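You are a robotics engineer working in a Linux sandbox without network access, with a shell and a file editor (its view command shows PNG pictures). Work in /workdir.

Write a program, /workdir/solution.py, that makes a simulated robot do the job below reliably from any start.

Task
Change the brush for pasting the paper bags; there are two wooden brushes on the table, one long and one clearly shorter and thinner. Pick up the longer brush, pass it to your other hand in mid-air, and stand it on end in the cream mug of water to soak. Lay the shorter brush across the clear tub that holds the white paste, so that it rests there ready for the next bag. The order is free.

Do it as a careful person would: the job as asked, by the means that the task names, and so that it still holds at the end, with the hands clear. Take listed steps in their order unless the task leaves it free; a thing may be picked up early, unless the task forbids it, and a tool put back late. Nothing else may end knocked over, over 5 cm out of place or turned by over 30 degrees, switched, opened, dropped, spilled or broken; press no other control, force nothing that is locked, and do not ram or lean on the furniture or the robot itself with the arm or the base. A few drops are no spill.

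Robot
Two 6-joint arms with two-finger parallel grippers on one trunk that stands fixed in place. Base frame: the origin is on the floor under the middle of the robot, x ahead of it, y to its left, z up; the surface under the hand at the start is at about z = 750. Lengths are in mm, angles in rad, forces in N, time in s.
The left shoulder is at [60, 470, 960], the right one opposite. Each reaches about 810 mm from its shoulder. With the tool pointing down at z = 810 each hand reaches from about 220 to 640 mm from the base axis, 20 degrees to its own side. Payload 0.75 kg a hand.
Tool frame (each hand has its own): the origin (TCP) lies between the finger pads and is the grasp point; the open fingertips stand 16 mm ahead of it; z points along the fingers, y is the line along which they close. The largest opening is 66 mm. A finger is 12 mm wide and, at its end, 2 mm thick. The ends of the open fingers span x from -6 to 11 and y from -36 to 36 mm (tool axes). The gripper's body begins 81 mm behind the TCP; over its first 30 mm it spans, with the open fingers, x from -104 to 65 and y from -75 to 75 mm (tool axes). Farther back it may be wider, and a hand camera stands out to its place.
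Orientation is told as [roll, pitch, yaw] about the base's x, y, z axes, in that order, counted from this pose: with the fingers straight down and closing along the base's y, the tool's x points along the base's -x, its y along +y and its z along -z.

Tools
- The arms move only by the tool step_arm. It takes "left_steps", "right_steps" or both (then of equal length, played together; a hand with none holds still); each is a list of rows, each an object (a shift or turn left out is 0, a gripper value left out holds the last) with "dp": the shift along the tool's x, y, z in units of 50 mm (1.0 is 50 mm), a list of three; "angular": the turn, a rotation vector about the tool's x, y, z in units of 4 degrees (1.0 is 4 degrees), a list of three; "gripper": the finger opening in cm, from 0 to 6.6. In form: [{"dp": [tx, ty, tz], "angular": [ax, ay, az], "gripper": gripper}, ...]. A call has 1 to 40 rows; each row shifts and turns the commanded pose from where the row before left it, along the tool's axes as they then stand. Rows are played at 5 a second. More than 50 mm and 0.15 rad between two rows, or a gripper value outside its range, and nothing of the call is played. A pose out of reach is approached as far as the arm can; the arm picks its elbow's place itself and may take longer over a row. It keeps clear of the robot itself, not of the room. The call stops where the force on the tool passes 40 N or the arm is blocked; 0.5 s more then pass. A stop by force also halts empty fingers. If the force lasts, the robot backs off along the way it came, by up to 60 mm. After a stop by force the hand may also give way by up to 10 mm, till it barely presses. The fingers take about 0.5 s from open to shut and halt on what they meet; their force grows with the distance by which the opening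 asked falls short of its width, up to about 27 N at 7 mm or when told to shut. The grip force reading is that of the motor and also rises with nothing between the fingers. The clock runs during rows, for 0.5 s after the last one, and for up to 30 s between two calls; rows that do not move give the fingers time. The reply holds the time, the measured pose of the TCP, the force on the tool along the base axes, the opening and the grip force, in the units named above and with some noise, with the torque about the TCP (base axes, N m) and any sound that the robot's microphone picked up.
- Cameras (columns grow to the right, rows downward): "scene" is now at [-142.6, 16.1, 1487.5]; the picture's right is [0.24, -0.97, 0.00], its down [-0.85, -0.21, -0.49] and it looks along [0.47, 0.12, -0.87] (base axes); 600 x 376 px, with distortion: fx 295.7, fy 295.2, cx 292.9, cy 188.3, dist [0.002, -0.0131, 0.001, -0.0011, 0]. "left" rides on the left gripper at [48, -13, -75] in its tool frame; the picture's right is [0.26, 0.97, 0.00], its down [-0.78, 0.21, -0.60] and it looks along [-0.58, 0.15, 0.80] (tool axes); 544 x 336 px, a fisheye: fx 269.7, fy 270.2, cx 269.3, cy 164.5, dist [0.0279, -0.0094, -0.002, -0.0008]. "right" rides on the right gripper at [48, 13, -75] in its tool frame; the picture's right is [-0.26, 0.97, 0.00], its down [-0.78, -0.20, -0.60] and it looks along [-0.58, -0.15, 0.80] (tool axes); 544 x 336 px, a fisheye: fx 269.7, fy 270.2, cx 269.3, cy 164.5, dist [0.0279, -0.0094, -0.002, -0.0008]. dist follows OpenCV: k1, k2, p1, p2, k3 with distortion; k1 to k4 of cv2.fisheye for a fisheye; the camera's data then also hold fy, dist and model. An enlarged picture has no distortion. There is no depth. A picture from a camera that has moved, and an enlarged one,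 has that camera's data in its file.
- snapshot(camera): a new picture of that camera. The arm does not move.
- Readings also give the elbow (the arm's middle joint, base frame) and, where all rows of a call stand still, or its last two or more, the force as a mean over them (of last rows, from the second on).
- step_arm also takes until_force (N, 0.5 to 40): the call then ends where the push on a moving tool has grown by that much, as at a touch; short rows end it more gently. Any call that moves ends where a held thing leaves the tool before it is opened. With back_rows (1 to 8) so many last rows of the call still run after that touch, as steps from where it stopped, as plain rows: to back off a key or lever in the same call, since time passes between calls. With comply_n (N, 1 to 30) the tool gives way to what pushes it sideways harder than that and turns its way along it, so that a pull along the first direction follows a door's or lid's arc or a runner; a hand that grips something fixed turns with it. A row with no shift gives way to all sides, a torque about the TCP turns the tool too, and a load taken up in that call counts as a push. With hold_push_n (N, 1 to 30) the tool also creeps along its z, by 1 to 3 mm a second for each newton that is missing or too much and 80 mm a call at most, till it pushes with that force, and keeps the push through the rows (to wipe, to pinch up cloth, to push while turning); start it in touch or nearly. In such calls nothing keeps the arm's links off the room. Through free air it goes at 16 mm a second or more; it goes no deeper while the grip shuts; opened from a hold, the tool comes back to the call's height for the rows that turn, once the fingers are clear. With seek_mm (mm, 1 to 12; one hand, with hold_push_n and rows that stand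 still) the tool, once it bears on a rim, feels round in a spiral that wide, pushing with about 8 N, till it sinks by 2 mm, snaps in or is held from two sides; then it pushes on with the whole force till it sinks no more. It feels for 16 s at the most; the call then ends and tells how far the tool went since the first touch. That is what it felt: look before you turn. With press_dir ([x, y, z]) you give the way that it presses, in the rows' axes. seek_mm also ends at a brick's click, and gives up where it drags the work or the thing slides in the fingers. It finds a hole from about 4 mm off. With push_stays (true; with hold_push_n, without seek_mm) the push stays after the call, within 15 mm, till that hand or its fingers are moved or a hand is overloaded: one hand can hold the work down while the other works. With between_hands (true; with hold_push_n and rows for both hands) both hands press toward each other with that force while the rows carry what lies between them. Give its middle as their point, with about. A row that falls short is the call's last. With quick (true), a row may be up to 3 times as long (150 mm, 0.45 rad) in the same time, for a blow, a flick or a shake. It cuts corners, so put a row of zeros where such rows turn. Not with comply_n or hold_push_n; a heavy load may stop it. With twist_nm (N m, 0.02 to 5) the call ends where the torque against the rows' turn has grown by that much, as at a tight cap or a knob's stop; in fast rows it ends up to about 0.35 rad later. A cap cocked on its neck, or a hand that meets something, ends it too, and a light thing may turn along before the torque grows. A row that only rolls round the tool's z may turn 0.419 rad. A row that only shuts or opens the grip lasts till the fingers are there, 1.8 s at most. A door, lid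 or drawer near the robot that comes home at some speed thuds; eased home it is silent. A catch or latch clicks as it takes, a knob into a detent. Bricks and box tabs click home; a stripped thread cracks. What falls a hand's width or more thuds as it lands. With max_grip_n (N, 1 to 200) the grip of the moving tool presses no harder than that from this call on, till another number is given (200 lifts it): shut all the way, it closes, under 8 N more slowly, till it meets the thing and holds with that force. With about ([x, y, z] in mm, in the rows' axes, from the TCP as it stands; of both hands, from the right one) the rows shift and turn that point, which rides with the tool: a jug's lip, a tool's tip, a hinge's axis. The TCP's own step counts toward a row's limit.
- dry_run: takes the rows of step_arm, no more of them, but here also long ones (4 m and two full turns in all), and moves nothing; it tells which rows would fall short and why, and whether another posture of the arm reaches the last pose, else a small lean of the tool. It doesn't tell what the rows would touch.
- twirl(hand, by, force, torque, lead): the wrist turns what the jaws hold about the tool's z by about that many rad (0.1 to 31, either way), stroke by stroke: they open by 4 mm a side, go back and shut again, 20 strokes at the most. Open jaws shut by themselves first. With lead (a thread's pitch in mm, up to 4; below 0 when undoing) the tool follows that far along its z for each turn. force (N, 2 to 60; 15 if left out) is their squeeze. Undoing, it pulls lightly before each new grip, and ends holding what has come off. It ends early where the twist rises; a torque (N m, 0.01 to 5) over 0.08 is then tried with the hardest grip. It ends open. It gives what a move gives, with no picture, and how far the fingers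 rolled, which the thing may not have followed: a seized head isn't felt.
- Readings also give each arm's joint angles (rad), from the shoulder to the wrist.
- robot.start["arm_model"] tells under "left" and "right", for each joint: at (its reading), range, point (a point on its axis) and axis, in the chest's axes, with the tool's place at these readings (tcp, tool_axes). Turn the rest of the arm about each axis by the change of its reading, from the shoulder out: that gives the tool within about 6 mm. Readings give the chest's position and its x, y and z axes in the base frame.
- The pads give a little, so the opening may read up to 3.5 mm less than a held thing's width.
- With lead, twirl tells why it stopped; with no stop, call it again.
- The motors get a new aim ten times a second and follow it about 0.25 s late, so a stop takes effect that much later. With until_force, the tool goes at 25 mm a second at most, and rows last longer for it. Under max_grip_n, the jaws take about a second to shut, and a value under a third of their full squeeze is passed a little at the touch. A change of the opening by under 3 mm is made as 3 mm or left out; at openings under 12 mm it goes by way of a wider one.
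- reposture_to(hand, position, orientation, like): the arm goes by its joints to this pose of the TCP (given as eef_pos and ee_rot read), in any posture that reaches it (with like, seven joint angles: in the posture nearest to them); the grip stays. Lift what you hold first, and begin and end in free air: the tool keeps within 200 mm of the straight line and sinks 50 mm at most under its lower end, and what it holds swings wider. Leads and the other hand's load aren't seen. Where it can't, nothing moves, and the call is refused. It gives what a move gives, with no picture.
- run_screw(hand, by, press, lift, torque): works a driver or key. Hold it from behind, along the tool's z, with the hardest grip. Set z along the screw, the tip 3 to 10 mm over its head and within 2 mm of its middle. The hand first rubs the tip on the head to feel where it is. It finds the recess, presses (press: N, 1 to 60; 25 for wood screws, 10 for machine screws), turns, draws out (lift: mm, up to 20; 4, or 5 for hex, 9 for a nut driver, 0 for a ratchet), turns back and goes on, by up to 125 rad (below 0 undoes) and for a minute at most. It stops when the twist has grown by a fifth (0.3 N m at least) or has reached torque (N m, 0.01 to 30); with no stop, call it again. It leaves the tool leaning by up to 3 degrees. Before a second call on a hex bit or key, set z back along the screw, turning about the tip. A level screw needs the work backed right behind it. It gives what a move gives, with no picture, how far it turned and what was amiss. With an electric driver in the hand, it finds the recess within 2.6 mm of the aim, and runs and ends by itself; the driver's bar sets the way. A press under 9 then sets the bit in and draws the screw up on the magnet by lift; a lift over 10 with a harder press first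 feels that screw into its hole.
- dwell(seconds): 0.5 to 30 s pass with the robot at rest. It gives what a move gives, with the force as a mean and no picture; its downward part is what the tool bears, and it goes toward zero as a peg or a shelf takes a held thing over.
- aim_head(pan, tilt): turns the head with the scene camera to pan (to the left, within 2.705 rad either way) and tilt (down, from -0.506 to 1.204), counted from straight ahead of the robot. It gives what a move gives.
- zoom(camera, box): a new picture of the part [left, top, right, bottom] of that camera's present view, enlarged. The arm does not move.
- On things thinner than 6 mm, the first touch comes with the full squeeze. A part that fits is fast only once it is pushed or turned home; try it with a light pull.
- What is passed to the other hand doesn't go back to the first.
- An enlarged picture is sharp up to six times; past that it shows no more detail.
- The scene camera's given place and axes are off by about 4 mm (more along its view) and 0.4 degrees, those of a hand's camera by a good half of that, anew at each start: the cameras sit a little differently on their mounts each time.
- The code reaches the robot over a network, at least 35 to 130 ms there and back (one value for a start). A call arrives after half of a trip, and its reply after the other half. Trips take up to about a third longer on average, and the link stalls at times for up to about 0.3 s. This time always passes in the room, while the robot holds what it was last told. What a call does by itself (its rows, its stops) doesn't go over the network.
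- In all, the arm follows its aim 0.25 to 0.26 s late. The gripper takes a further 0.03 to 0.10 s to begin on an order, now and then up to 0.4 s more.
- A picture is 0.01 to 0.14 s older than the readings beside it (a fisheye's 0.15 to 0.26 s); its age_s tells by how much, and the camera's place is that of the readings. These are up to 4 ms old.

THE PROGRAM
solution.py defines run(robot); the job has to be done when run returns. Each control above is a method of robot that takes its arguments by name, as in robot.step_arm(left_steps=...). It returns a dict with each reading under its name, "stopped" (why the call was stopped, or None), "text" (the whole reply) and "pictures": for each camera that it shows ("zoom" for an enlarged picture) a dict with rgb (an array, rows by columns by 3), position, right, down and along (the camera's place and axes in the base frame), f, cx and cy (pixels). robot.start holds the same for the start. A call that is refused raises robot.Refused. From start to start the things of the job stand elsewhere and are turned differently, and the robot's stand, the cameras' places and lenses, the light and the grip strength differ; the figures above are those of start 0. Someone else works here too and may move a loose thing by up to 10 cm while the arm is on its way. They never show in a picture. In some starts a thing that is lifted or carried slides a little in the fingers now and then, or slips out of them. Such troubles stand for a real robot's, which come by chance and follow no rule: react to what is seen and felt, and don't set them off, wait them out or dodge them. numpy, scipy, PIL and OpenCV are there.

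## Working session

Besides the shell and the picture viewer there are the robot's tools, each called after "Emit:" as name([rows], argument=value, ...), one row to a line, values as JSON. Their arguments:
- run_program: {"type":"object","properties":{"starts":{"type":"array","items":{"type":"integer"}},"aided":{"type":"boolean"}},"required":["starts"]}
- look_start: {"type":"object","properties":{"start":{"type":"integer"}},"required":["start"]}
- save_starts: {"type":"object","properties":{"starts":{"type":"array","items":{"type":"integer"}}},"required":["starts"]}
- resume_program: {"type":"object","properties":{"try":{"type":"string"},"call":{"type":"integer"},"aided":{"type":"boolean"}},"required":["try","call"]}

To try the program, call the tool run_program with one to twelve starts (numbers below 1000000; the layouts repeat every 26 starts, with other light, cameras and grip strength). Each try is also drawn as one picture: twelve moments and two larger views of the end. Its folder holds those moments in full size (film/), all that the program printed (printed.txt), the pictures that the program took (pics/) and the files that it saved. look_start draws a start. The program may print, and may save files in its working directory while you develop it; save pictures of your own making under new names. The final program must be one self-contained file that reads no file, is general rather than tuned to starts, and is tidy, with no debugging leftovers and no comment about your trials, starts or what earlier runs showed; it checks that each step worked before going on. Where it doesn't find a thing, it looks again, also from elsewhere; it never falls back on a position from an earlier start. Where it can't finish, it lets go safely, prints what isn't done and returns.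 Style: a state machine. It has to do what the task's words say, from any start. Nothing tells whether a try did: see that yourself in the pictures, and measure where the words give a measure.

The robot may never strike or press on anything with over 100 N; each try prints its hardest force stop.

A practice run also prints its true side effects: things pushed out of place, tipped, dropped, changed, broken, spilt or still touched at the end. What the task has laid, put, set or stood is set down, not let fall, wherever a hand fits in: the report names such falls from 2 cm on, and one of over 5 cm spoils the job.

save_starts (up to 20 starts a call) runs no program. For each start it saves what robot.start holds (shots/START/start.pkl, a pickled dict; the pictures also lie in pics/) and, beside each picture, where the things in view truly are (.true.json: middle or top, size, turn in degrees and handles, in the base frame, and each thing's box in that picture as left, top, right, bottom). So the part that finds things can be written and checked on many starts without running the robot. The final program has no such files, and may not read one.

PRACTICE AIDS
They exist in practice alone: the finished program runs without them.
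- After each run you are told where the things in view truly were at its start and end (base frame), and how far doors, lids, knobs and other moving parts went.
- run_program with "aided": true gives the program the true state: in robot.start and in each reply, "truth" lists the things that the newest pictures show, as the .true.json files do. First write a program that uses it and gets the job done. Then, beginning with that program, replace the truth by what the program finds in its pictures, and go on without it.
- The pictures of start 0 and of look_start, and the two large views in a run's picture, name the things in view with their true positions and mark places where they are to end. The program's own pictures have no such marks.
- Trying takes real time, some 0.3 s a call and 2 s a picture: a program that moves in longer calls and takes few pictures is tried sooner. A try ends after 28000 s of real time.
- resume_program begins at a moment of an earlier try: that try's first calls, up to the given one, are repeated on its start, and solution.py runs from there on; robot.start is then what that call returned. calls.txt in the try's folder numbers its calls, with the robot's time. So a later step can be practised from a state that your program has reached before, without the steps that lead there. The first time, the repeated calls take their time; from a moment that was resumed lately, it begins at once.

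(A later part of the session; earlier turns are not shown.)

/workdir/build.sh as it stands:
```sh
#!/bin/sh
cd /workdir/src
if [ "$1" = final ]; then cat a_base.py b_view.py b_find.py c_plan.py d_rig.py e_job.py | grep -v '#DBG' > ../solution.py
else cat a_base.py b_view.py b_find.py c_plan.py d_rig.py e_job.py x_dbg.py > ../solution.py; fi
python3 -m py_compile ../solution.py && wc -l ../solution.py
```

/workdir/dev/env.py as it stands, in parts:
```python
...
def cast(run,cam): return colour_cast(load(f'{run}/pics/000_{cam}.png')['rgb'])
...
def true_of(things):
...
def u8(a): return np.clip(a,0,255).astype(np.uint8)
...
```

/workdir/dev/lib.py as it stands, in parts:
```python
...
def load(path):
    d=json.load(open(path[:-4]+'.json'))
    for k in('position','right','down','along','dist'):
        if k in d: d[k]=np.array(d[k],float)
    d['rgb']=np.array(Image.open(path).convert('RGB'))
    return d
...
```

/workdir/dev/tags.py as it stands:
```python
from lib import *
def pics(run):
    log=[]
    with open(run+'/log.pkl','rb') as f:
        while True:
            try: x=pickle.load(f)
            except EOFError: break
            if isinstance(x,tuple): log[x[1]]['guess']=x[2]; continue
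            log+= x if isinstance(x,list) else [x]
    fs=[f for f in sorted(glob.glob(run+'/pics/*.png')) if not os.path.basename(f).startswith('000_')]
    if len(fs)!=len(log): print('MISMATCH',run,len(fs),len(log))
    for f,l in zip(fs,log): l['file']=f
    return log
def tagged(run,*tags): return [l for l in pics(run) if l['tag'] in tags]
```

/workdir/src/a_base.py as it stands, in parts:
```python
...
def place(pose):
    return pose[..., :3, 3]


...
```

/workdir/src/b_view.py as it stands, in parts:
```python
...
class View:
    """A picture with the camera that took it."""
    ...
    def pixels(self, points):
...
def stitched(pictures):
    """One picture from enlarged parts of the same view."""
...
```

View /workdir/dev/o.png

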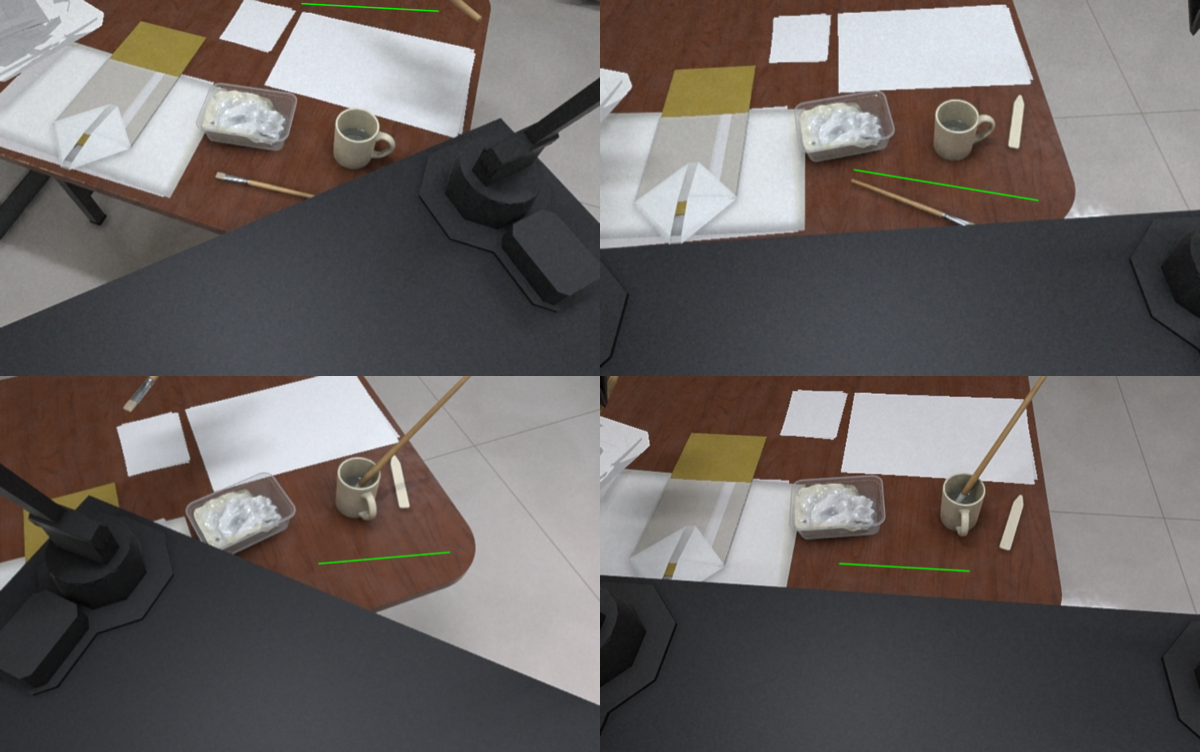

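```bash
cd /workdir && ./build.sh && cd dev && OMP_NUM_THREADS=1 timeout 570 python3 plantest.py 8 0 1 4 5 8 9
```

```text
1639 ../solution.py
9 - [0. 0.] pick l 11.3 s35 e57 meet 2.9 stand 1.1 e143 narrow r 1.0 s135 e118 lay r 0.9 e92 rolls -0 -0 3.6s
9 narrow [-57.  61.] pick l 11.3 s35 e57 meet 2.9 stand 1.4 e147 narrow r 2.3 s155 e96 lay r 0.6 e85 rolls 4 -0 3.6s
24 narrow [ 65. -65.] pick l 2.1 s45 e60 meet 3.0 stand 2.2 e65 narrow r 1.9 s125 e60 lay r 11.0 e60 rolls -4 -4 2.0s
9 narrow [-42.  61.] pick l 11.3 s35 e57 meet 2.9 stand 1.2 e147 narrow r 1.7 s135 e100 lay r 0.9 e87 rolls 4 -0 4.0s
24 narrow [ 34. -62.] pick l 2.1 s45 e60 meet 3.0 stand 1.2 e65 narrow r 1.6 s135 e66 lay r 11.0 e66 rolls -0 -0 1.9s
9 narrow [47. 50.] pick l 11.3 s35 e57 meet 2.9 stand 1.1 e143 narrow r 1.0 s135 e101 lay r 0.9 e92 rolls -0 -0 3.7s
9 narrow [-12.  60.] pick l 11.4 s35 e57 meet 2.9 stand 1.1 e143 narrow r 1.2 s135 e107 lay r 0.9 e92 rolls 4 -0 3.7s
24 narrow [ 13. -72.] pick l 2.1 s45 e60 meet 3.0 stand 1.2 e65 narrow r 1.5 s125 e59 lay r 11.0 e59 rolls -4 -4 2.7s
9 narrow [ -1. -72.] pick l 11.3 s35 e57 meet 2.9 stand 3.7 e147 narrow r 1.3 s145 e129 lay r 0.9 e92 rolls -4 -0 3.2s
24 narrow [79. -8.] pick l 2.1 s45 e60 meet 3.0 stand 2.7 e68 narrow r 3.5 s135 e58 lay r 11.0 e58 rolls -0 -0 1.8s
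156
```

Emit:
run_program(starts=[131,132,135,136,137,140,141,143,144,145,148,149], aided=true)

```text
start 131: the program ran to its end; ended at 156 s after 97 calls; force stops 0; side effects: none; picture: runs/030_start131/film.png
truly, at the start (base frame, mm): paste brush middle [364.0, 63.0, 811.0], turned 64.0 degrees; mug middle [392.0, -180.0, 797.0], turned -157.0 degrees; narrow brush middle [255.0, -31.0, 755.0], turned 99.0 degrees; paste tub middle [379.0, 64.0, 778.0], turned -81.0 degrees; starch paste middle [374.0, 77.0, 769.0]; bone folder middle [392.0, -289.0, 753.0], turned -18.0 degrees; half-made paper bag middle [318.0, 358.0, 754.0]; card mat middle [325.0, 362.0, 750.0], its own corners [[188.0, 591.0, 750.0], [176.0, 138.0, 750.0], [459.0, 151.0, 750.0], [475.0, 568.0, 750.0]], 100% lying open; cardboard former middle [403.0, 359.0, 753.0], turned -90.0 degrees; paper sheet under the former middle [316.0, 392.0, 751.0], its own corners [[163.0, 618.0, 750.0], [174.0, 149.0, 751.0], [469.0, 189.0, 751.0], [458.0, 610.0, 750.0]], 100% lying open
truly, at the end (base frame, mm): paste brush middle [389.0, -234.0, 898.0], turned 75.0 degrees; mug middle [392.0, -180.0, 797.0], turned -157.0 degrees; narrow brush middle [365.0, 63.0, 810.0], turned 9.0 degrees; paste tub middle [379.0, 64.0, 778.0], turned -81.0 degrees; paper sheet under the former middle [316.0, 392.0, 751.0], its own corners [[163.0, 618.0, 750.0], [174.0, 149.0, 751.0], [469.0, 189.0, 751.0], [458.0, 610.0, 750.0]], 100% lying open; half-made paper bag middle [318.0, 358.0, 754.0]; card mat middle [325.0, 362.0, 750.0], its own corners [[188.0, 591.0, 750.0], [176.0, 138.0, 750.0], [459.0, 151.0, 750.0], [475.0, 568.0, 750.0]], 100% lying open; cardboard former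 middle [403.0, 359.0, 753.0], turned -90.0 degrees; bone folder middle [392.0, -289.0, 753.0], turned -18.0 degrees; paper bag middle [425.0, 711.0, 752.0]; paper bag middle [450.0, 750.0, 782.0]; paper bag middle [442.0, 755.0, 778.0]; paper bag middle [428.0, 758.0, 775.0]; paper bag middle [429.0, 753.0, 771.0]; paper bag middle [428.0, 750.0, 768.0]; paper bag middle [423.0, 749.0, 764.0]
Done.

start 132: the program ran to its end; ended at 173 s after 108 calls; force stops 0; side effects: none; picture: runs/030_start132/film.png
truly, at the start (base frame, mm): paste brush middle [414.0, 163.0, 811.0], turned 64.0 degrees; mug middle [424.0, -69.0, 797.0], turned 30.0 degrees; narrow brush middle [243.0, 45.0, 755.0], turned -113.0 degrees; paste tub middle [429.0, 163.0, 778.0], turned -81.0 degrees; starch paste middle [424.0, 177.0, 769.0]; bone folder middle [442.0, -189.0, 753.0], turned -18.0 degrees; half-made paper bag middle [368.0, 458.0, 754.0]; card mat middle [375.0, 462.0, 750.0], its own corners [[238.0, 691.0, 750.0], [226.0, 238.0, 750.0], [509.0, 251.0, 750.0], [525.0, 668.0, 750.0]], 100% lying open
truly, at the end (base frame, mm): paste brush middle [465.0, -110.0, 898.0], turned 150.0 degrees; mug middle [424.0, -69.0, 797.0], turned 30.0 degrees; narrow brush middle [411.0, 164.0, 810.0], turned 9.0 degrees; paste tub middle [428.0, 164.0, 778.0], turned -81.0 degrees; half-made paper bag middle [368.0, 458.0, 754.0]; paper sheet under the former middle [366.0, 492.0, 751.0], its own corners [[213.0, 718.0, 750.0], [224.0, 249.0, 751.0], [519.0, 289.0, 751.0], [508.0, 710.0, 750.0]], 100% lying open; card mat middle [375.0, 462.0, 750.0], its own corners [[238.0, 691.0, 750.0], [226.0, 238.0, 750.0], [509.0, 251.0, 750.0], [525.0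, 668.0, 750.0]], 100% lying open; cardboard former middle [453.0, 459.0, 753.0], turned -90.0 degrees; starch paste middle [422.0, 178.0, 770.0]; bone folder middle [442.0, -189.0, 753.0], turned -18.0 degrees
pick_narrow: the narrow brush is no longer where it was
Done.

start 135: the program ran to its end; ended at 157 s after 93 calls; force stops 0; side effects: none; picture: runs/030_start135/film.png
truly, at the start (base frame, mm): paste brush middle [464.0, 113.0, 811.0], turned 64.0 degrees; mug middle [461.0, -114.0, 797.0], turned -159.0 degrees; narrow brush middle [288.0, -77.0, 755.0], turned -112.0 degrees; paste tub middle [479.0, 114.0, 778.0], turned -81.0 degrees; starch paste middle [474.0, 127.0, 769.0]; half-made paper bag middle [418.0, 408.0, 754.0]; card mat middle [425.0, 412.0, 750.0], its own corners [[288.0, 641.0, 750.0], [276.0, 188.0, 750.0], [559.0, 201.0, 750.0], [575.0, 618.0, 750.0]], 100% lying open; bone folder middle [492.0, -239.0, 753.0], turned -18.0 degrees; paper sheet under the former middle [416.0, 442.0, 751.0], its own corners [[263.0, 668.0, 750.0], [274.0, 199.0, 751.0], [569.0, 239.0, 751.0], [558.0, 660.0, 750.0]], 100% lying open; cardboard former middle [503.0, 409.0, 753.0], turned -90.0 degrees
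truly, at the end (base frame, mm): paste brush middle [527.0, -148.0, 898.0], turned 142.0 degrees; mug middle [461.0, -114.0, 797.0], turned -159.0 degrees; narrow brush middle [465.0, 113.0, 810.0], turned 9.0 degrees; paste tub middle [479.0, 114.0, 778.0], turned -81.0 degrees; paper sheet under the former middle [416.0, 442.0, 751.0], its own corners [[263.0, 668.0, 750.0], [274.0, 199.0, 751.0], [569.0, 239.0, 751.0], [558.0, 660.0, 750.0]], 100% lying open; half-made paper bag middle [418.0, 408.0, 754.0]; card mat middle [425.0, 412.0, 750.0], its own corners [[288.0, 641.0, 750.0], [276.0, 188.0, 750.0], [559.0, 201.0, 750.0], [575.0, 618.0, 750.0]], 100% lying open; cardboard former middle [503.0, 409.0, 753.0], turned -90.0 degrees; bone folder middle [492.0, -239.0, 753.0], turned -18.0 degrees
Done.

start 136: the program ran to its end; ended at 150 s after 95 calls; force stops 0; side effects: none; picture: runs/030_start136/film.png
truly, at the start (base frame, mm): paste brush middle [414.0, 163.0, 811.0], turned 64.0 degrees; mug middle [440.0, -48.0, 797.0], turned -90.0 degrees; narrow brush middle [238.0, 90.0, 755.0], turned -76.0 degrees; paste tub middle [429.0, 164.0, 778.0], turned -81.0 degrees; bone folder middle [442.0, -189.0, 753.0], turned -18.0 degrees; starch paste middle [424.0, 177.0, 769.0]; half-made paper bag middle [368.0, 458.0, 754.0]; card mat middle [375.0, 462.0, 750.0], its own corners [[238.0, 691.0, 750.0], [226.0, 238.0, 750.0], [509.0, 251.0, 750.0], [525.0, 668.0, 750.0]], 100% lying open; cardboard former middle [453.0, 459.0, 753.0], turned -90.0 degrees; paper sheet under the former middle [366.0, 492.0, 751.0], its own corners [[213.0, 718.0, 750.0], [224.0, 249.0, 751.0], [519.0, 289.0, 751.0], [508.0, 710.0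, 750.0]], 100% lying open; spare blank middle [681.0, -34.0, 751.0], its own corners [[551.0, 178.0, 751.0], [546.0, -242.0, 751.0], [811.0, -245.0, 751.0], [816.0, 175.0, 751.0]], 100% lying open; spare blank middle [683.0, -37.0, 752.0], its own corners [[555.0, 175.0, 752.0], [546.0, -245.0, 752.0], [811.0, -250.0, 752.0], [820.0, 170.0, 752.0]], 100% lying open; spare blank middle [683.0, -35.0, 750.0], its own corners [[556.0, 178.0, 750.0], [546.0, -242.0, 750.0], [811.0, -248.0, 751.0], [821.0, 171.0, 750.0]], 100% lying open; spare blank middle [684.0, -28.0, 751.0], its own corners [[549.0, 181.0, 751.0], [554.0, -239.0, 751.0], [819.0, -236.0, 751.0], [814.0, 184.0, 751.0]], 100% lying open; spare blank middle [687.0, -40.0, 750.0], its own corners [[550.0, 167.0, 750.0], [561.0, -253.0, 750.0], [825.0, -246.0, 750.0], [814.0, 174.0, 750.0]], 100% lying open; spare blank middle [689.0, -28.0, 751.0], its own corners [[553.0, 180.0, 751.0], [560.0, -240.0, 751.0], [825.0, -235.0, 751.0], [818.0, 185.0, 751.0]], 100% lying open
truly, at the end (base frame, mm): paste brush middle [494.0, -66.0, 898.0], turned 151.0 degrees; mug middle [440.0, -48.0, 797.0], turned -90.0 degrees; narrow brush middle [409.0, 162.0, 810.0], turned 10.0 degrees; paste tub middle [428.0, 164.0, 778.0], turned -81.0 degrees; half-made paper bag middle [368.0, 458.0, 754.0]; paper sheet under the former middle [366.0, 492.0, 751.0], its own corners [[213.0, 718.0, 750.0], [224.0, 249.0, 751.0], [519.0, 289.0, 751.0], [508.0, 710.0, 750.0]], 100% lying open; card mat middle [375.0, 462.0, 750.0], its own corners [[238.0, 691.0, 750.0], [226.0, 238.0, 750.0], [509.0, 251.0, 750.0], [525.0, 668.0, 750.0]], 100% lying open; cardboard former middle [453.0, 459.0, 753.0], turned -90.0 degrees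; starch paste middle [426.0, 174.0, 770.0]; bone folder middle [442.0, -189.0, 753.0], turned -18.0 degrees
Done.

start 137: the program ran to its end; ended at 149 s after 92 calls; force stops 0; side effects: none; picture: runs/030_start137/film.png
truly, at the start (base frame, mm): paste brush middle [464.0, 13.0, 811.0], turned 64.0 degrees; mug middle [487.0, -227.0, 797.0], turned 168.0 degrees; narrow brush middle [320.0, -27.0, 755.0], turned -63.0 degrees; paste tub middle [479.0, 13.0, 778.0], turned -81.0 degrees; starch paste middle [474.0, 27.0, 769.0]; half-made paper bag middle [418.0, 308.0, 754.0]; card mat middle [425.0, 312.0, 750.0], its own corners [[288.0, 541.0, 750.0], [276.0, 88.0, 750.0], [559.0, 101.0, 750.0], [575.0, 518.0, 750.0]], 100% lying open; bone folder middle [492.0, -339.0, 753.0], turned -18.0 degrees; paper sheet under the former middle [416.0, 342.0, 751.0], its own corners [[263.0, 568.0, 750.0], [274.0, 99.0, 751.0], [569.0, 139.0, 751.0], [558.0, 560.0, 750.0]], 100% lying open; cardboard former middle [503.0, 309.0, 753.0], turned -90.0 degrees
truly, at the end (base frame, mm): paste brush middle [534.0, -288.0, 899.0], turned 122.0 degrees; mug middle [487.0, -227.0, 797.0], turned 168.0 degrees; narrow brush middle [467.0, 32.0, 810.0], turned 10.0 degrees; paste tub middle [478.0, 14.0, 778.0], turned -81.0 degrees; paper sheet under the former middle [416.0, 342.0, 751.0], its own corners [[263.0, 568.0, 750.0], [274.0, 99.0, 751.0], [569.0, 139.0, 751.0], [558.0, 560.0, 750.0]], 100% lying open; half-made paper bag middle [418.0, 308.0, 754.0]; card mat middle [425.0, 312.0, 750.0], its own corners [[288.0, 541.0, 750.0], [276.0, 88.0, 750.0], [559.0, 101.0, 750.0], [575.0, 518.0, 750.0]], 100% lying open; bone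 folder middle [492.0, -339.0, 753.0], turned -18.0 degrees; cardboard former middle [503.0, 309.0, 753.0], turned -90.0 degrees; paper bag middle [525.0, 661.0, 752.0]; paper bag middle [550.0, 700.0, 782.0]; paper bag middle [528.0, 708.0, 775.0]; paper bag middle [529.0, 703.0, 771.0]; paper bag middle [528.0, 700.0, 768.0]; paper bag middle [523.0, 699.0, 764.0]; paper bag middle [542.0, 705.0, 778.0]
Done.

start 140: the program ran to its end; ended at 166 s after 101 calls; force stops 0; side effects: none; picture: runs/030_start140/film.png
truly, at the start (base frame, mm): paste brush middle [464.0, 113.0, 811.0], turned 64.0 degrees; mug middle [457.0, -120.0, 797.0], turned 88.0 degrees; narrow brush middle [335.0, -11.0, 755.0], turned -100.0 degrees; paste tub middle [479.0, 114.0, 778.0], turned -81.0 degrees; starch paste middle [474.0, 127.0, 769.0]; bone folder middle [492.0, -239.0, 753.0], turned -18.0 degrees; half-made paper bag middle [418.0, 408.0, 754.0]; card mat middle [425.0, 412.0, 750.0], its own corners [[288.0, 641.0, 750.0], [276.0, 188.0, 750.0], [559.0, 201.0, 750.0], [575.0, 618.0, 750.0]], 100% lying open; paper sheet under the former middle [416.0, 442.0, 751.0], its own corners [[263.0, 668.0, 750.0], [274.0, 199.0, 751.0], [569.0, 239.0, 751.0], [558.0, 660.0, 750.0]], 100% lying open; cardboard former middle [503.0, 409.0, 753.0], turned -90.0 degrees
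truly, at the end (base frame, mm): paste brush middle [515.0, -162.0, 900.0], turned 164.0 degrees; mug middle [457.0, -120.0, 797.0], turned 88.0 degrees; narrow brush middle [467.0, 113.0, 810.0], turned 9.0 degrees; paste tub middle [479.0, 114.0, 778.0], turned -81.0 degrees; paper sheet under the former middle [416.0, 442.0, 751.0], its own corners [[263.0, 668.0, 750.0], [274.0, 199.0, 751.0], [569.0, 239.0, 751.0], [558.0, 660.0, 750.0]], 100% lying open; half-made paper bag middle [418.0, 408.0, 754.0]; card mat middle [425.0, 412.0, 750.0], its own corners [[288.0, 641.0, 750.0], [276.0, 188.0, 750.0], [559.0, 201.0, 750.0], [575.0, 618.0, 750.0]], 100% lying open; cardboard former middle [503.0, 409.0, 753.0], turned -90.0 degrees; bone folder middle [492.0, -239.0, 753.0], turned -18.0 degrees
pick_narrow: the narrow brush is no longer where it was
Done.

start 141: the program ran to its end; ended at 154 s after 94 calls; force stops 0; side effects: none; picture: runs/030_start141/film.png
truly, at the start (base frame, mm): paste brush middle [414.0, 163.0, 811.0], turned 64.0 degrees; mug middle [463.0, -100.0, 797.0], turned 177.0 degrees; narrow brush middle [234.0, 76.0, 755.0], turned 100.0 degrees; paste tub middle [429.0, 164.0, 778.0], turned -81.0 degrees; starch paste middle [424.0, 177.0, 769.0]; half-made paper bag middle [368.0, 458.0, 754.0]; card mat middle [375.0, 462.0, 750.0], its own corners [[238.0, 691.0, 750.0], [226.0, 238.0, 750.0], [509.0, 251.0, 750.0], [525.0, 668.0, 750.0]], 100% lying open; cardboard former middle [453.0, 459.0, 753.0], turned -90.0 degrees; paper sheet under the former middle [366.0, 492.0, 751.0], its own corners [[213.0, 718.0, 750.0], [224.0, 249.0, 751.0], [519.0, 289.0, 751.0], [508.0, 710.0, 750.0]],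 100% lying open; bone folder middle [442.0, -189.0, 753.0], turned -18.0 degrees
truly, at the end (base frame, mm): paste brush middle [532.0, -140.0, 898.0], turned 141.0 degrees; mug middle [463.0, -100.0, 797.0], turned 177.0 degrees; narrow brush middle [418.0, 155.0, 810.0], turned 9.0 degrees; paste tub middle [429.0, 164.0, 778.0], turned -81.0 degrees; half-made paper bag middle [368.0, 458.0, 754.0]; paper sheet under the former middle [366.0, 492.0, 751.0], its own corners [[213.0, 718.0, 750.0], [224.0, 249.0, 751.0], [519.0, 289.0, 751.0], [508.0, 710.0, 750.0]], 100% lying open; card mat middle [375.0, 462.0, 750.0], its own corners [[238.0, 691.0, 750.0], [226.0, 238.0, 750.0], [509.0, 251.0, 750.0], [525.0, 668.0, 750.0]], 100% lying open; cardboard former middle [453.0, 459.0, 753.0], turned -90.0 degrees; starch paste middle [422.0, 178.0, 769.0]; bone folder middle [442.0, -189.0, 753.0], turned -18.0 degrees
Done.

start 143: the program ran to its end; ended at 166 s after 109 calls; force stops 0; side effects: none; picture: runs/030_start143/film.png
truly, at the start (base frame, mm): paste brush middle [514.0, 163.0, 811.0], turned 64.0 degrees; mug middle [525.0, -75.0, 797.0], turned -75.0 degrees; narrow brush middle [357.0, 110.0, 755.0], turned 110.0 degrees; paste tub middle [529.0, 163.0, 778.0], turned -81.0 degrees; bone folder middle [542.0, -189.0, 753.0], turned -18.0 degrees; starch paste middle [524.0, 177.0, 769.0]; half-made paper bag middle [468.0, 458.0, 754.0]; card mat middle [475.0, 462.0, 750.0], its own corners [[338.0, 691.0, 750.0], [326.0, 238.0, 750.0], [609.0, 251.0, 750.0], [625.0, 668.0, 750.0]], 100% lying open
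truly, at the end (base frame, mm): paste brush middle [557.0, -113.0, 903.0], turned 120.0 degrees; mug middle [525.0, -75.0, 797.0], turned -75.0 degrees; narrow brush middle [515.0, 158.0, 810.0], turned 7.0 degrees; paste tub middle [529.0, 164.0, 778.0], turned -81.0 degrees; half-made paper bag middle [468.0, 458.0, 754.0]; paper sheet under the former middle [466.0, 492.0, 751.0], its own corners [[313.0, 718.0, 750.0], [324.0, 249.0, 751.0], [619.0, 289.0, 751.0], [608.0, 710.0, 750.0]], 100% lying open; card mat middle [475.0, 462.0, 750.0], its own corners [[338.0, 691.0, 750.0], [326.0, 238.0, 750.0], [609.0, 251.0, 750.0], [625.0, 668.0, 750.0]], 100% lying open; cardboard former middle [553.0, 459.0, 753.0], turned -90.0 degrees
Done.

start 144: the program ran to its end; ended at 162 s after 105 calls; force stops 0; side effects: none; picture: runs/030_start144/film.png
truly, at the start (base frame, mm): paste brush middle [414.0, 163.0, 811.0], turned 64.0 degrees; mug middle [384.0, -75.0, 797.0], turned -109.0 degrees; narrow brush middle [243.0, 78.0, 755.0], turned -94.0 degrees; paste tub middle [429.0, 163.0, 778.0], turned -81.0 degrees; starch paste middle [424.0, 177.0, 769.0]; bone folder middle [442.0, -189.0, 753.0], turned -18.0 degrees; half-made paper bag middle [368.0, 458.0, 754.0]; card mat middle [375.0, 462.0, 750.0], its own corners [[238.0, 691.0, 750.0], [226.0, 238.0, 750.0], [509.0, 251.0, 750.0], [525.0, 668.0, 750.0]], 100% lying open; cardboard former middle [453.0, 459.0, 753.0], turned -90.0 degrees; paper sheet under the former middle [366.0, 492.0, 751.0], its own corners [[213.0, 718.0, 750.0], [224.0, 249.0, 751.0], [519.0, 289.0, 751.0], [508.0, 710.0, 750.0]], 100% lying open; spare blank middle [681.0, -34.0, 751.0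], its own corners [[551.0, 178.0, 751.0], [546.0, -242.0, 751.0], [811.0, -245.0, 751.0], [816.0, 175.0, 751.0]], 100% lying open; spare blank middle [683.0, -38.0, 752.0], its own corners [[555.0, 175.0, 752.0], [546.0, -245.0, 752.0], [811.0, -250.0, 752.0], [820.0, 170.0, 752.0]], 100% lying open; spare blank middle [683.0, -35.0, 750.0], its own corners [[556.0, 178.0, 750.0], [546.0, -242.0, 750.0], [811.0, -249.0, 751.0], [821.0, 171.0, 750.0]], 100% lying open; spare blank middle [684.0, -28.0, 751.0], its own corners [[549.0, 181.0, 751.0], [554.0, -239.0, 751.0], [819.0, -237.0, 751.0], [814.0, 183.0, 751.0]], 100% lying open; spare blank middle [687.0, -40.0, 750.0], its own corners [[550.0, 166.0, 750.0], [560.0, -253.0, 750.0], [825.0, -247.0, 750.0], [814.0, 173.0, 750.0]], 100% lying open; spare blank middle [689.0, -28.0, 751.0], its own corners [[553.0, 180.0, 751.0], [560.0, -240.0, 751.0], [825.0, -236.0, 751.0], [818.0, 184.0, 751.0]], 100% lying open
truly, at the end (base frame, mm): paste brush middle [400.0, -122.0, 899.0], turned 93.0 degrees; mug middle [385.0, -75.0, 797.0], turned -111.0 degrees; narrow brush middle [419.0, 163.0, 810.0], turned 9.0 degrees; paste tub middle [429.0, 164.0, 778.0], turned -81.0 degrees; half-made paper bag middle [368.0, 458.0, 754.0]; paper sheet under the former middle [366.0, 492.0, 751.0], its own corners [[213.0, 718.0, 750.0], [224.0, 249.0, 751.0], [519.0, 289.0, 751.0], [508.0, 710.0, 750.0]], 100% lying open; card mat middle [375.0, 462.0, 750.0], its own corners [[238.0, 691.0, 750.0], [226.0, 238.0, 750.0], [509.0, 251.0, 750.0], [525.0, 668.0, 750.0]], 100% lying open; cardboard former middle [453.0, 459.0, 753.0], turned -90.0 degrees; starch paste middle [432.0, 167.0, 771.0]; bone folder middle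 [442.0, -189.0, 753.0], turned -18.0 degrees
Done.

start 145: the program ran to its end; ended at 154 s after 87 calls; force stops 0; side effects: none; picture: runs/030_start145/film.png
truly, at the start (base frame, mm): paste brush middle [464.0, 13.0, 811.0], turned 64.0 degrees; mug middle [508.0, -247.0, 797.0], turned 179.0 degrees; narrow brush middle [374.0, -139.0, 755.0], turned -86.0 degrees; paste tub middle [479.0, 14.0, 778.0], turned -81.0 degrees; starch paste middle [474.0, 27.0, 769.0]; bone folder middle [492.0, -339.0, 753.0], turned -18.0 degrees; half-made paper bag middle [418.0, 308.0, 754.0]; card mat middle [425.0, 312.0, 750.0], its own corners [[288.0, 541.0, 750.0], [276.0, 88.0, 750.0], [559.0, 101.0, 750.0], [575.0, 518.0, 750.0]], 100% lying open; paper sheet under the former middle [416.0, 342.0, 751.0], its own corners [[263.0, 568.0, 750.0], [274.0, 99.0, 751.0], [569.0, 139.0, 751.0], [558.0, 560.0, 750.0]], 100% lying open; cardboard former middle [503.0, 309.0, 753.0], turned -90.0 degrees
truly, at the end (base frame, mm): paste brush middle [566.0, -297.0, 898.0], turned 129.0 degrees; mug middle [508.0, -247.0, 797.0], turned 179.0 degrees; narrow brush middle [493.0, -10.0, 810.0], turned -179.0 degrees; paste tub middle [479.0, 13.0, 778.0], turned -81.0 degrees; paper sheet under the former middle [416.0, 342.0, 751.0], its own corners [[263.0, 568.0, 750.0], [274.0, 99.0, 751.0], [569.0, 139.0, 751.0], [558.0, 560.0, 750.0]], 100% lying open; half-made paper bag middle [418.0, 308.0, 754.0]; card mat middle [425.0, 312.0, 750.0], its own corners [[288.0, 541.0, 750.0], [276.0, 88.0, 750.0], [559.0, 101.0, 750.0], [575.0, 518.0, 750.0]], 100% lying open; bone folder middle [492.0, -339.0, 753.0], turned -18.0 degrees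; cardboard former middle [503.0, 309.0, 753.0], turned -90.0 degrees; paper bag middle [525.0, 661.0, 752.0]; paper bag middle [550.0, 700.0, 782.0]; paper bag middle [528.0, 708.0, 775.0]; paper bag middle [529.0, 703.0, 771.0]; paper bag middle [528.0, 700.0, 768.0]; paper bag middle [523.0, 699.0, 764.0]; paper bag middle [542.0, 705.0, 778.0]
Done.

start 148: the program ran to its end; ended at 296 s after 185 calls; force stops 0; side effects: none; picture: runs/030_start148/film.png
truly, at the start (base frame, mm): paste brush middle [464.0, 113.0, 811.0], turned 64.0 degrees; mug middle [521.0, -126.0, 797.0], turned -82.0 degrees; narrow brush middle [334.0, -91.0, 755.0], turned 160.0 degrees; paste tub middle [479.0, 114.0, 778.0], turned -81.0 degrees; starch paste middle [474.0, 127.0, 769.0]; half-made paper bag middle [418.0, 408.0, 754.0]; card mat middle [425.0, 412.0, 750.0], its own corners [[288.0, 641.0, 750.0], [276.0, 188.0, 750.0], [559.0, 201.0, 750.0], [575.0, 618.0, 750.0]], 100% lying open; paper sheet under the former middle [416.0, 442.0, 751.0], its own corners [[263.0, 668.0, 750.0], [274.0, 199.0, 751.0], [569.0, 239.0, 751.0], [558.0, 660.0, 750.0]], 100% lying open; cardboard former middle [503.0, 409.0, 753.0], turned -90.0 degrees; bone folder middle [492.0, -239.0, 753.0], turned -18.0 degrees
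truly, at the end (base frame, mm): paste brush middle [582.0, -103.0, 898.0], turned -176.0 degrees; mug middle [521.0, -126.0, 797.0], turned -82.0 degrees; narrow brush middle [508.0, 118.0, 810.0], turned -167.0 degrees; paste tub middle [479.0, 114.0, 778.0], turned -81.0 degrees; paper sheet under the former middle [416.0, 442.0, 751.0], its own corners [[263.0, 668.0, 750.0], [274.0, 199.0, 751.0], [569.0, 239.0, 751.0], [558.0, 660.0, 750.0]], 100% lying open; half-made paper bag middle [418.0, 408.0, 754.0]; card mat middle [425.0, 412.0, 750.0], its own corners [[288.0, 641.0, 750.0], [276.0, 188.0, 750.0], [559.0, 201.0, 750.0], [575.0, 618.0, 750.0]], 100% lying open; cardboard former middle [503.0, 409.0, 753.0], turned -90.0 degrees; bone folder middle [492.0, -239.0, 753.0], turned -18.0 degrees
pick_narrow: the narrow brush is no longer where it was
pick_narrow: the narrow brush slipped out of the left hand
lay_narrow: the narrow brush slipped out of the left hand
Done.

start 149: the program ran to its end; ended at 158 s after 99 calls; force stops 0; side effects: none; picture: runs/030_start149/film.png
truly, at the start (base frame, mm): paste brush middle [364.0, 163.0, 811.0], turned 64.0 degrees; mug middle [379.0, -80.0, 797.0], turned -177.0 degrees; narrow brush middle [216.0, -20.0, 755.0], turned -78.0 degrees; paste tub middle [379.0, 163.0, 778.0], turned -81.0 degrees; starch paste middle [374.0, 177.0, 769.0]; half-made paper bag middle [318.0, 458.0, 754.0]; cardboard former middle [403.0, 459.0, 753.0], turned -90.0 degrees; card mat middle [325.0, 462.0, 750.0], its own corners [[188.0, 691.0, 750.0], [176.0, 238.0, 750.0], [459.0, 251.0, 750.0], [475.0, 668.0, 750.0]], 100% lying open; paper sheet under the former middle [316.0, 492.0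, 751.0], its own corners [[163.0, 718.0, 750.0], [174.0, 249.0, 751.0], [469.0, 289.0, 751.0], [458.0, 710.0, 750.0]], 100% lying open; bone folder middle [392.0, -189.0, 753.0], turned -18.0 degrees; small paper sheet middle [682.0, 272.0, 751.0], its own corners [[605.0, 341.0, 751.0], [598.0, 212.0, 751.0], [758.0, 203.0, 751.0], [765.0, 333.0, 751.0]], 100% lying open; small paper sheet middle [683.0, 274.0, 751.0], its own corners [[603.0, 338.0, 751.0], [604.0, 208.0, 751.0], [764.0, 210.0, 751.0], [763.0, 340.0, 751.0]], 100% lying open; small paper sheet middle [685.0, 276.0, 751.0], its own corners [[604.0, 340.0, 751.0], [606.0, 210.0, 751.0], [766.0, 213.0, 751.0], [764.0, 343.0, 751.0]], 100% lying open
truly, at the end (base frame, mm): paste brush middle [460.0, -88.0, 898.0], turned 171.0 degrees; mug middle [379.0, -80.0, 797.0], turned -177.0 degrees; narrow brush middle [370.0, 166.0, 810.0], turned 9.0 degrees; paste tub middle [379.0, 164.0, 778.0], turned -81.0 degrees; half-made paper bag middle [318.0, 458.0, 754.0]; card mat middle [325.0, 462.0, 750.0], its own corners [[188.0, 691.0, 750.0], [176.0, 238.0, 750.0], [459.0, 251.0, 750.0], [475.0, 668.0, 750.0]], 100% lying open; paper sheet under the former middle [316.0, 492.0, 751.0], its own corners [[163.0, 718.0, 750.0], [174.0, 249.0, 751.0], [469.0, 289.0, 751.0], [458.0, 710.0, 750.0]], 100% lying open; cardboard former middle [403.0, 459.0, 753.0], turned -90.0 degrees; starch paste middle [379.0, 170.0, 770.0]; bone folder middle [392.0, -189.0, 753.0], turned -18.0 degrees
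Done.
```

```bash
cd /workdir && awk '/STATE pick_narrow/{p=1} p' runs/030_start148/dbg.txt | grep -v "pic#\|handle \|share\|tub score\|standing sc\|  mug \|  long mid" | cut -c1-140 | head -120
```

```text
STATE pick_narrow t139 cpu9
  plan left cost 1.7+1.6 s 135 z [ 0.2 -0.2 -1. ]
      t142 l n2 p[260.9 220.7 959.7] q[-54  10  99   5  93  36] F[-8 11 -3] w37.7 g0.0 
      t146 l n18 p[306.7 -49.7 845.6] q[-67  43  67   9  58 129] F[-7 19  2] w37.7 g0.1 
      t148 l n5 p[312.3 -57.3 829.2] q[-67  46  65  10  56 129] F[-3  6  4] w37.7 g0.1 
    measure n30 whole[0 1] misfit 4.7 bias 0.08 d [-11.7 -17.3   0.1] a [ 2.  -3.2]
  standoff 65.0 error [10.7 13.1  3.7] moved [  4.8 -20.3   1.1]
      t149 l n5 p[318.9 -71.8 828.6] q[-67  49  58  10  59 131] F[-10  24   1] w37.7 g0.0 
    measure n32 whole[0 1] misfit 3.2 bias 0.07 d [-1.2  0.3  0.3] a [-0.4 -1.6]
  standoff 65.0 error [1.1 1.8 0.1] moved [  6.  -20.5   0.7]
      t151 l n6 p[325.8 -80.1 794.1] q[-67  55  53   9  59 132] F[-11  24   4] w37.7 g0.1 
    measure n22 whole[0 0] misfit 20.1 bias -0.10 d [  5.6 -40.   -8.4] a [-1.8  3.4]
  TROUBLE the narrow brush is no longer where it was
STATE recover t151 cpu10
      t154 l n8 p[319.2 -68.5 821.2] q[-67  51  56   9  62 132] F[  7 -17  -5] w37.7 g0.1 
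STATE survey t154 cpu10
      t160 l n29 p[ 343.2  474.5 1079.1] q[  3 -14 102  -3  93   4] F[13  0  5] w37.7 g0.1 
  tub [459.5 108.2 806. ] 99 TRUE [479.0, 114.0, 778.0] yaw-81.0 foot750.0
  narrow mid[ 356.4 -152.7  757.7] yaw163.0 el1.3 TRUE [367.0, -148.0, 755.0] yaw162.0 el1 foot748.0
STATE pick_narrow t160 cpu12
  plan left cost 7.6+3.1 s 155 z [ 0.4 -0.4 -0.8]
      t166 l n2 p[ 342.2  474.6 1078.6] q[  3 -15 102  -3  93   3] F[10  0  3] w37.7 g0.2 
      t171 l n23 p[296.8 -99.8 831.3] q[-72  43  74  26  34 -79] F[-6 18  4] w37.7 g0.1 
      t172 l n5 p[ 298.7 -114.1  820.3] q[-72  47  71  24  33 -77] F[-8 19  4] w37.7 g0.0 
    measure n62 whole[1 1] misfit 2.5 bias 0.06 d [-7.2  9.3 -1.7] a [ 2.9 -0.4]
  standoff 65.0 error [-6.8 11.4  3.6] moved [ 9.5  6.8 -1.8]
      t174 l n5 p[ 308.7 -109.7  815.3] q[-71  47  72  24  31 -74] F[ 0 -4  2] w37.7 g0.0 
    measure n61 whole[1 1] misfit 1.4 bias 0.12 d [-1.6  0.9  1.9] a [ 0.2 -0. ]
  standoff 65.0 error [-0.9  3.9  0.1] moved [11.1  6.4 -3.9]
      t176 l n6 p[ 323.8 -119.   785.1] q[-69  53  66  23  31 -71] F[-8 21  5] w37.7 g0.1 
      t178 l n4 p[ 324.4 -121.5  783.2] q[-69  53  65  22  31 -71] F[-8 20  5] w37.7 g0.0 
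    measure n63 whole[1 1] misfit 1.9 bias 0.18 d [ 1.8 -0.6  0.8] a [0.  0.1]
  standoff 28.0 error [-0.1 -1.3  0.4] moved [10.8  5.6 -4.5]
      t179 l n2 p[ 324.6 -121.7  782.9] q[-69  54  65  23  31 -71] F[-8 21  5] w25.5 g0.1 
      t181 l n5 p[ 330.1 -131.4  770.5] q[-69  57  60  22  32 -70] F[-8 24  7] w25.5 g0.3 
      t182 l n4 p[ 330.7 -132.7  770.5] q[-69  57  59  22  32 -70] F[-9 25 10] w25.5 g0.6 
    measure n64 whole[1 0] misfit 2.8 bias 0.14 d [ 1.5 -0.8 -0.2] a [-0.1  0.2]
  standoff 0 error [ 0.9  1.9 10.6] moved [10.5  5.  -3.9]
      t184 l n2 p[ 330.9 -132.9  768.6] q[-69  58  59  22  32 -70] F[-9 22  7] w8.1 g33.0 
      t187 l n11 p[ 318.6 -111.4  833.7] q[-70  47  67  20  37 -67] F[-5 11  0] w0.0 g25.5 stopped in row 11 (left hand): the held thing lef
   TEXT time: 186.7 | left_eef_pos: [318.6, -111.4, 833.7] | left_ee_rot: [-0.333, -0.475, -0.185] | left_ft_force: [-4.7, 11.1, -0.4] | lef
  TROUBLE the narrow brush slipped out of the left hand
STATE recover t187 cpu13
      t188 l n2 p[ 319.9 -111.3  834.1] q[-70  47  67  20  37 -67] F[0 2 1] w25.9 g0.1 
      t190 l n5 p[305.3 -98.7 810.8] q[-71  46  74  23  32 -72] F[  8 -23  -7] w25.9 g0.0 
STATE survey t190 cpu13
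      t195 l n22 p[ 338.6  479.1 1072.4] q[  4 -15 104  -3  92   4] F[13  0  4] w25.9 g0.0 
  tub [459.5 108.2 806. ] 99 TRUE [479.0, 114.0, 778.0] yaw-81.0 foot750.0
  narrow mid[ 339.5 -140.4  757.7] yaw162.0 el1.3 TRUE [348.0, -137.0, 755.0] yaw162.0 el2 foot745.0
STATE pick_narrow t195 cpu14
  plan left cost 6.2+3.0 s 155 z [ 0.1 -0.4 -0.9]
      t199 l n2 p[ 336.6  479.5 1072.6] q[  4 -15 104  -3  92   4] F[ 4  0 -3] w38.1 g0.0 
      t206 l n29 p[301.3 -84.7 833.5] q[-65  42  73  -6  39 134] F[-7 16  3] w38.1 g0.1 
      t207 l n5 p[302.6 -99.3 823.7] q[-65  45  70  -8  38 135] F[-9 19  4] w38.1 g0.1 
    measure n21 whole[0 1] misfit 6.5 bias 0.10 d [-11.1  10.8   0.3] a [ 3.1 -3.6]
  standoff 65.0 error [  9.9 -12.    3.4] moved [13.5  5.9 -4.9]
      t209 l n5 p[314.7 -95.3 821.1] q[-64  46  69 -10  38 141] F[-6 13  2] w38.1 g0.1 
    measure n25 whole[0 1] misfit 5.5 bias 0.06 d [-1.3  1.8  0.2] a [ 0.4 -3.5]
  standoff 65.0 error [ 0.7 -5.9  2.2] moved [15.2  6.9 -5.9]
      t211 l n6 p[ 321.1 -106.5  781.6] q[-64  53  63 -10  38 141] F[-11  20   5] w38.1 g0.1 
      t213 l n4 p[ 322.  -107.1  782.2] q[-64  53  63 -10  37 141] F[-3  6  3] w38.1 g0.0 
    measure n27 whole[0 1] misfit 16.7 bias 0.02 d [ 0.7 -2.9  2. ] a [ 1.6 -6.4]
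  standoff 28.0 error [-0.8  4.6  0.4] moved [13.5  3.9 -6.5]
      t214 l n4 p[ 320.6 -109.4  783.3] q[-64  53  63  -9  37 142] F[-8 18  4] w38.1 g0.0 
    measure n28 whole[0 1] misfit 9.3 bias 0.08 d [-0.9  0.2 -2.8] a [-0.8  1.5]
  standoff 28.0 error [ 0.9  1.5 -2. ] moved [14.5  4.9 -4.1]
      t216 l n2 p[ 320.7 -109.8  783.6] q[-64  53  63  -9  38 142] F[-6 12  3] w25.9 g0.1 
      t217 l n5 p[ 323.2 -120.5  769.8] q[-64  57  58  -9  38 141] F[-11  23   4] w25.9 g0.1 
      t219 l n4 p[ 323.1 -120.3  766.9] q[-64  57  58  -9  38 141] F[-8 18  4] w25.9 g0.1 
      t220 l n4 p[ 323.  -120.6  766.6] q[-64  57  58  -9  38 141] F[-8 16  6] w26.3 g0.0 
      t222 l n4 p[ 323.5 -122.3  766.5] q[-64  58  58  -9  38 141] F[-12  24   8] w26.3 g0.3 
      t223 l n4 p[ 323.7 -122.7  766.5] q[-64  58  57  -9  38 141] F[-11  24  13] w26.3 g0.8 
    measure n27 whole[0 1] misfit 20.4 bias 0.03 d [-2.4 -0.7 -0.7] a [-0.1  0.8]
  standoff 0 error [-1.2 -1.5  4.2] moved [14.5  4.5 -3.2]
      t224 l n2 p[ 323.7 -123.7  763.7] q[-64  58  57  -9  37 141] F[-3  8  7] w8.5 g33.1 
      t227 l n11 p[ 316.2 -104.   828.4] q[-64  48  63  -9  43 141] F[ 10 -22  -6] w8.5 g32.9 
STATE lay_narrow t227 cpu16
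  plan cost 2.2 s 157 grip [140.3  -0.   82.1] [-0.9  0.  -0.4]
      t229 l n23 p[ 292.1 -112.1  888.6] q[-67  42  63  -5  48 136] F[-2  5  0] w0.0 g24.0 stopped in row 5 (left hand): the held thing left
   TEXT time: 229.3 | left_eef_pos: [292.1, -112.1, 888.6] | left_ee_rot: [0.398, 0.277, 2.829] | left_ft_force: [-1.8, 4.6, 0.4] | left_wri
  TROUBLE the narrow brush slipped out of the left hand
STATE recover t229 cpu16
STATE survey t229 cpu16
      t236 l n29 p[ 342.5  471.2 1075.5] q[  1 -14 102  -1  93   1] F[13  0  5] w0.0 g23.9 
  tub [459.5 108.2 806. ] 99 TRUE [479.0, 114.0, 778.0] yaw-81.0 foot750.0
  narrow mid[ 299.1 -137.   757.7] yaw155.5 el1.3 TRUE [308.0, -133.0, 755.0] yaw156.0 el2 foot745.0
STATE pick_narrow t236 cpu17
  plan left cost 4.8+2.8 s 155 z [ 0.1 -0.3 -0.9]
      t241 l n2 p[ 340.5  471.2 1075.5] q[  1 -14 102  -1  93   1] F[10  0  3] w38.1 g0.1 
      t246 l n22 p[266.  -87.6 841. ] q[-70  43  69   1  49 -48] F[-6 19  2] w38.1 g0.0 
      t248 l n5 p[263. -99. 827.] q[-70  45  67  -2  47 -47] F[-7 19  2] w38.1 g0.0 
    measure n60 whole[1 1] misfit 2.7 bias -0.05 d [-4.7 12.5 -1.8] a [ 2.2 -1.5]
  standoff 65.0 error [-5.2 12.4  0.3] moved [ 9.4  9.4 -1.8]
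      t250 l n4 p[270.3 -93.  819.1] q[-69  45  69  -2  45 -44] F[  5 -13   1] w38.1 g0.1 
      t251 l n4 p[272.9 -90.3 817.7] q[-69  45  69  -2  45 -43] F[ 2 -7 -2] w38.1 g0.1 
      t252 l n4 p[272.3 -88.1 816.8] q[-69  45  69  -2  46 -43] F[  5 -16  -7] w38.1 g0.0 
      t254 l n4 p[272.1 -87.4 822.2] q[-69  44  70  -2  45 -43] F[  4 -13  -6] w38.1 g0.1 
    measure n61 whole[1 1] misfit 2.5 bias -0.05 d [1.  1.1 0.8] a [ 0.3 -0.3]
  standoff 65.0 error [-0.8 -1.5 -0.7] moved [ 8.9 10.6 -2.8]
      t256 l n6 p[ 278.7 -104.1  810.8] q[-69  48  65  -2  44 -43] F[-8 20  4] w38.1 g0.0 
      t258 l n5 p[ 276.8 -104.2  791.4] q[-69  50  65  -2  43 -43] F[-5 14  4] w38.1 g0.1 
      t259 l n4 p[ 275.9 -101.7  789. ] q[-69  50  65  -2  44 -43] F[-4 10  3] w38.1 g0.1 
    measure n64 whole[1 0] misfit 1.7 bias 0.03 d [ 4.2 -1.6  1.1] a [0.1 1.2]
  standoff 28.0 error [ 0.3 -1.3  1.1] moved [ 8.1  9.  -3.4]
      t261 l n2 p[ 276.2 -102.2  788.4] q[-69  50  65  -2  43 -43] F[ 3 -6  3] w25.9 g0.1 
      t262 l n6 p[ 275.9 -107.   768. ] q[-69  54  63  -2  43 -43] F[-8 22  7] w26.3 g0.0 
      t264 l n4 p[ 276.3 -108.3  768. ] q[-69  54  62  -2  43 -43] F[-9 24  9] w26.3 g0.9 
      t265 l n4 p[ 276.4 -108.7  768. ] q[-69  54  62  -2  43 -43] F[-8 21 12] w26.3 g0.8 
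    measure n62 whole[1 0] misfit 4.7 bias 0.12 d [ 0.4 -1.1  1.1] a [0.1 0.4]
  standoff 0 error [-1.3 -2.1  8. ] moved [ 7.4  7.8 -4.1]
      t267 l n2 p[ 276.  -109.4  766.1] q[-69  54  62  -2  43 -43] F[-7 17  9] w8.1 g33.3 
      t268 l n5 p[ 274.5 -104.9  766.6] q[-69  54  62  -2  45 -43] F[-1  2 -5] w8.1 g33.0 
      t270 l n5 p[ 276.  -107.3  780.5] q[-69  53  62  -2  45 -43] F[  7 -21  -7] w8.1 g32.9 
      t273 l n12 p[298.2 -98.7 863.6] q[-66  45  60  -3  54 -40] F[  9 -22  -5] w8.1 g33.0 
STATE lay_narrow t273 cpu19
  plan cost 2.2 s 152 grip [-146.4   -0.    55.3] [ 1.   0.  -0.3]
      t276 l n14 p[437.1 108.7 920. ] q[-47  26  82   9  58 -60] F[ 14 -16  -1] w8.1 g33.3 
    measure n8 whole[0 0] misfit 48.2 bias -1.37 d [32.4 -0.5  2.4] a [ 1.  -3.6]
  held mid[436.7 105.  901.5] yaw-172.5 el4.5 TRUE [473.0, 112.0, 906.0] yaw-169.0 el2 foot897.0
  lay change [30.   6.5  7.7] [ 0.5 -5.2 -1. ]
```

```bash
cd /workdir/dev && cat > paste.py <<'E'
from env import *
import sys
from PIL import Image
ims=[]
for s in sys.argv[2:]:
    run=f'/workdir/runs/{sys.argv[1]}_start{s}'; P=pics(run); last=None; out=[]
    for i,l in enumerate(P):
        for t in l['truth']:
            pass
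    S=[i for i,l in enumerate(P) if l['tag']=='survey']
    row=[]
    for k in (S[0],S[4],S[-4]):
        v=View(stitched([load(l['file']) for l in P[k:k+4]]),cast(run,'scene')); T=true_of(sum([l['truth'] for l in P[k:k+4]],[]))
        c=v.pixels(place(T['tub'])).astype(int); row.append(cv2.resize(u8(v.rgb)[c[1]-90:c[1]+110,c[0]-140:c[0]+140],None,fx=1.5,fy=1.5))
    ims.append(np.hstack(row))
Image.fromarray(np.vstack(ims)).save('o.png')
E
python3 paste.py 030 144 149 136; awk '/STATE lay_narrow/{p=1} p' ../runs/030_start144/dbg.txt | cut -c1-140 | head -24
```

```text
STATE lay_narrow t137 cpu11
  plan cost 1.1 s 125 grip [124.6  -0.   13.2] [-1.  0. -0.]
      t142 l n25 p[417.8 155.1 937. ] q[-38  21  86  -8  66 -45] F[ 3 -2  5] w8.0 g33.1 
      t144 l n5 p[415.5 155.3 917. ] q[-39  23  86  -7  66 -45] F[-4  4  2] w8.0 g33.6 
    pic#29 zoom
    tub score 1.06 paste 1.00 3130
    measure n48 whole[1 0] misfit 24.2 bias 0.16 d [ 4.3 10.2  1.8] a [-0.1  0.3]
  held mid[420.8 144.2 905.8] yaw9.1 el-0.5 TRUE [425.0, 152.0, 903.0] yaw9.0 el2 foot895.0
  lay change [-4.9  9.8  3.7] [ 0.4  5.  -0.6]
      t148 l n8 p[411.3 165.4 850.6] q[-37  29  91 -11  59 -40] F[ 2 -2  6] w8.0 g33.3 
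      t150 l n9 p[411.2 165.4 825.1] q[-37  31  91 -12  57 -39] F[-1  0  6] w7.8 g32.7 
  lay error [-0.2 -0.3 -0.1]
    pic#30 zoom
    tub score 0.93 paste 1.00 2796
    measure n51 whole[1 0] misfit 22.9 bias 0.08 d [-0.3 10.4  2.1] a [ 0.1 -0.3]
  held mid[410.9 153.2 813.7] yaw9.0 el-5.1 TRUE [419.0, 162.0, 811.0] yaw9.0 el1 foot805.0
      t155 l n6 p[410.5 166.3 824.4] q[-37  31  91 -12  57 -39] F[-1  2 -1] w26.9 g0.0 
      t157 l n10 p[408.  168.6 878.2] q[-37  27  87 -11  67 -42] F[ -1   0 -10] w26.9 g0.1 
STATE survey t157 cpu12
      t161 l n14 p[ 338.1  472.1 1085.2] q[  2 -16 102  -2  93   2] F[14 -1  6] w26.9 g0.1 
    pic#31 zoom
    pic#32 zoom
    pic#33 zoom
    pic#34 zoom
```

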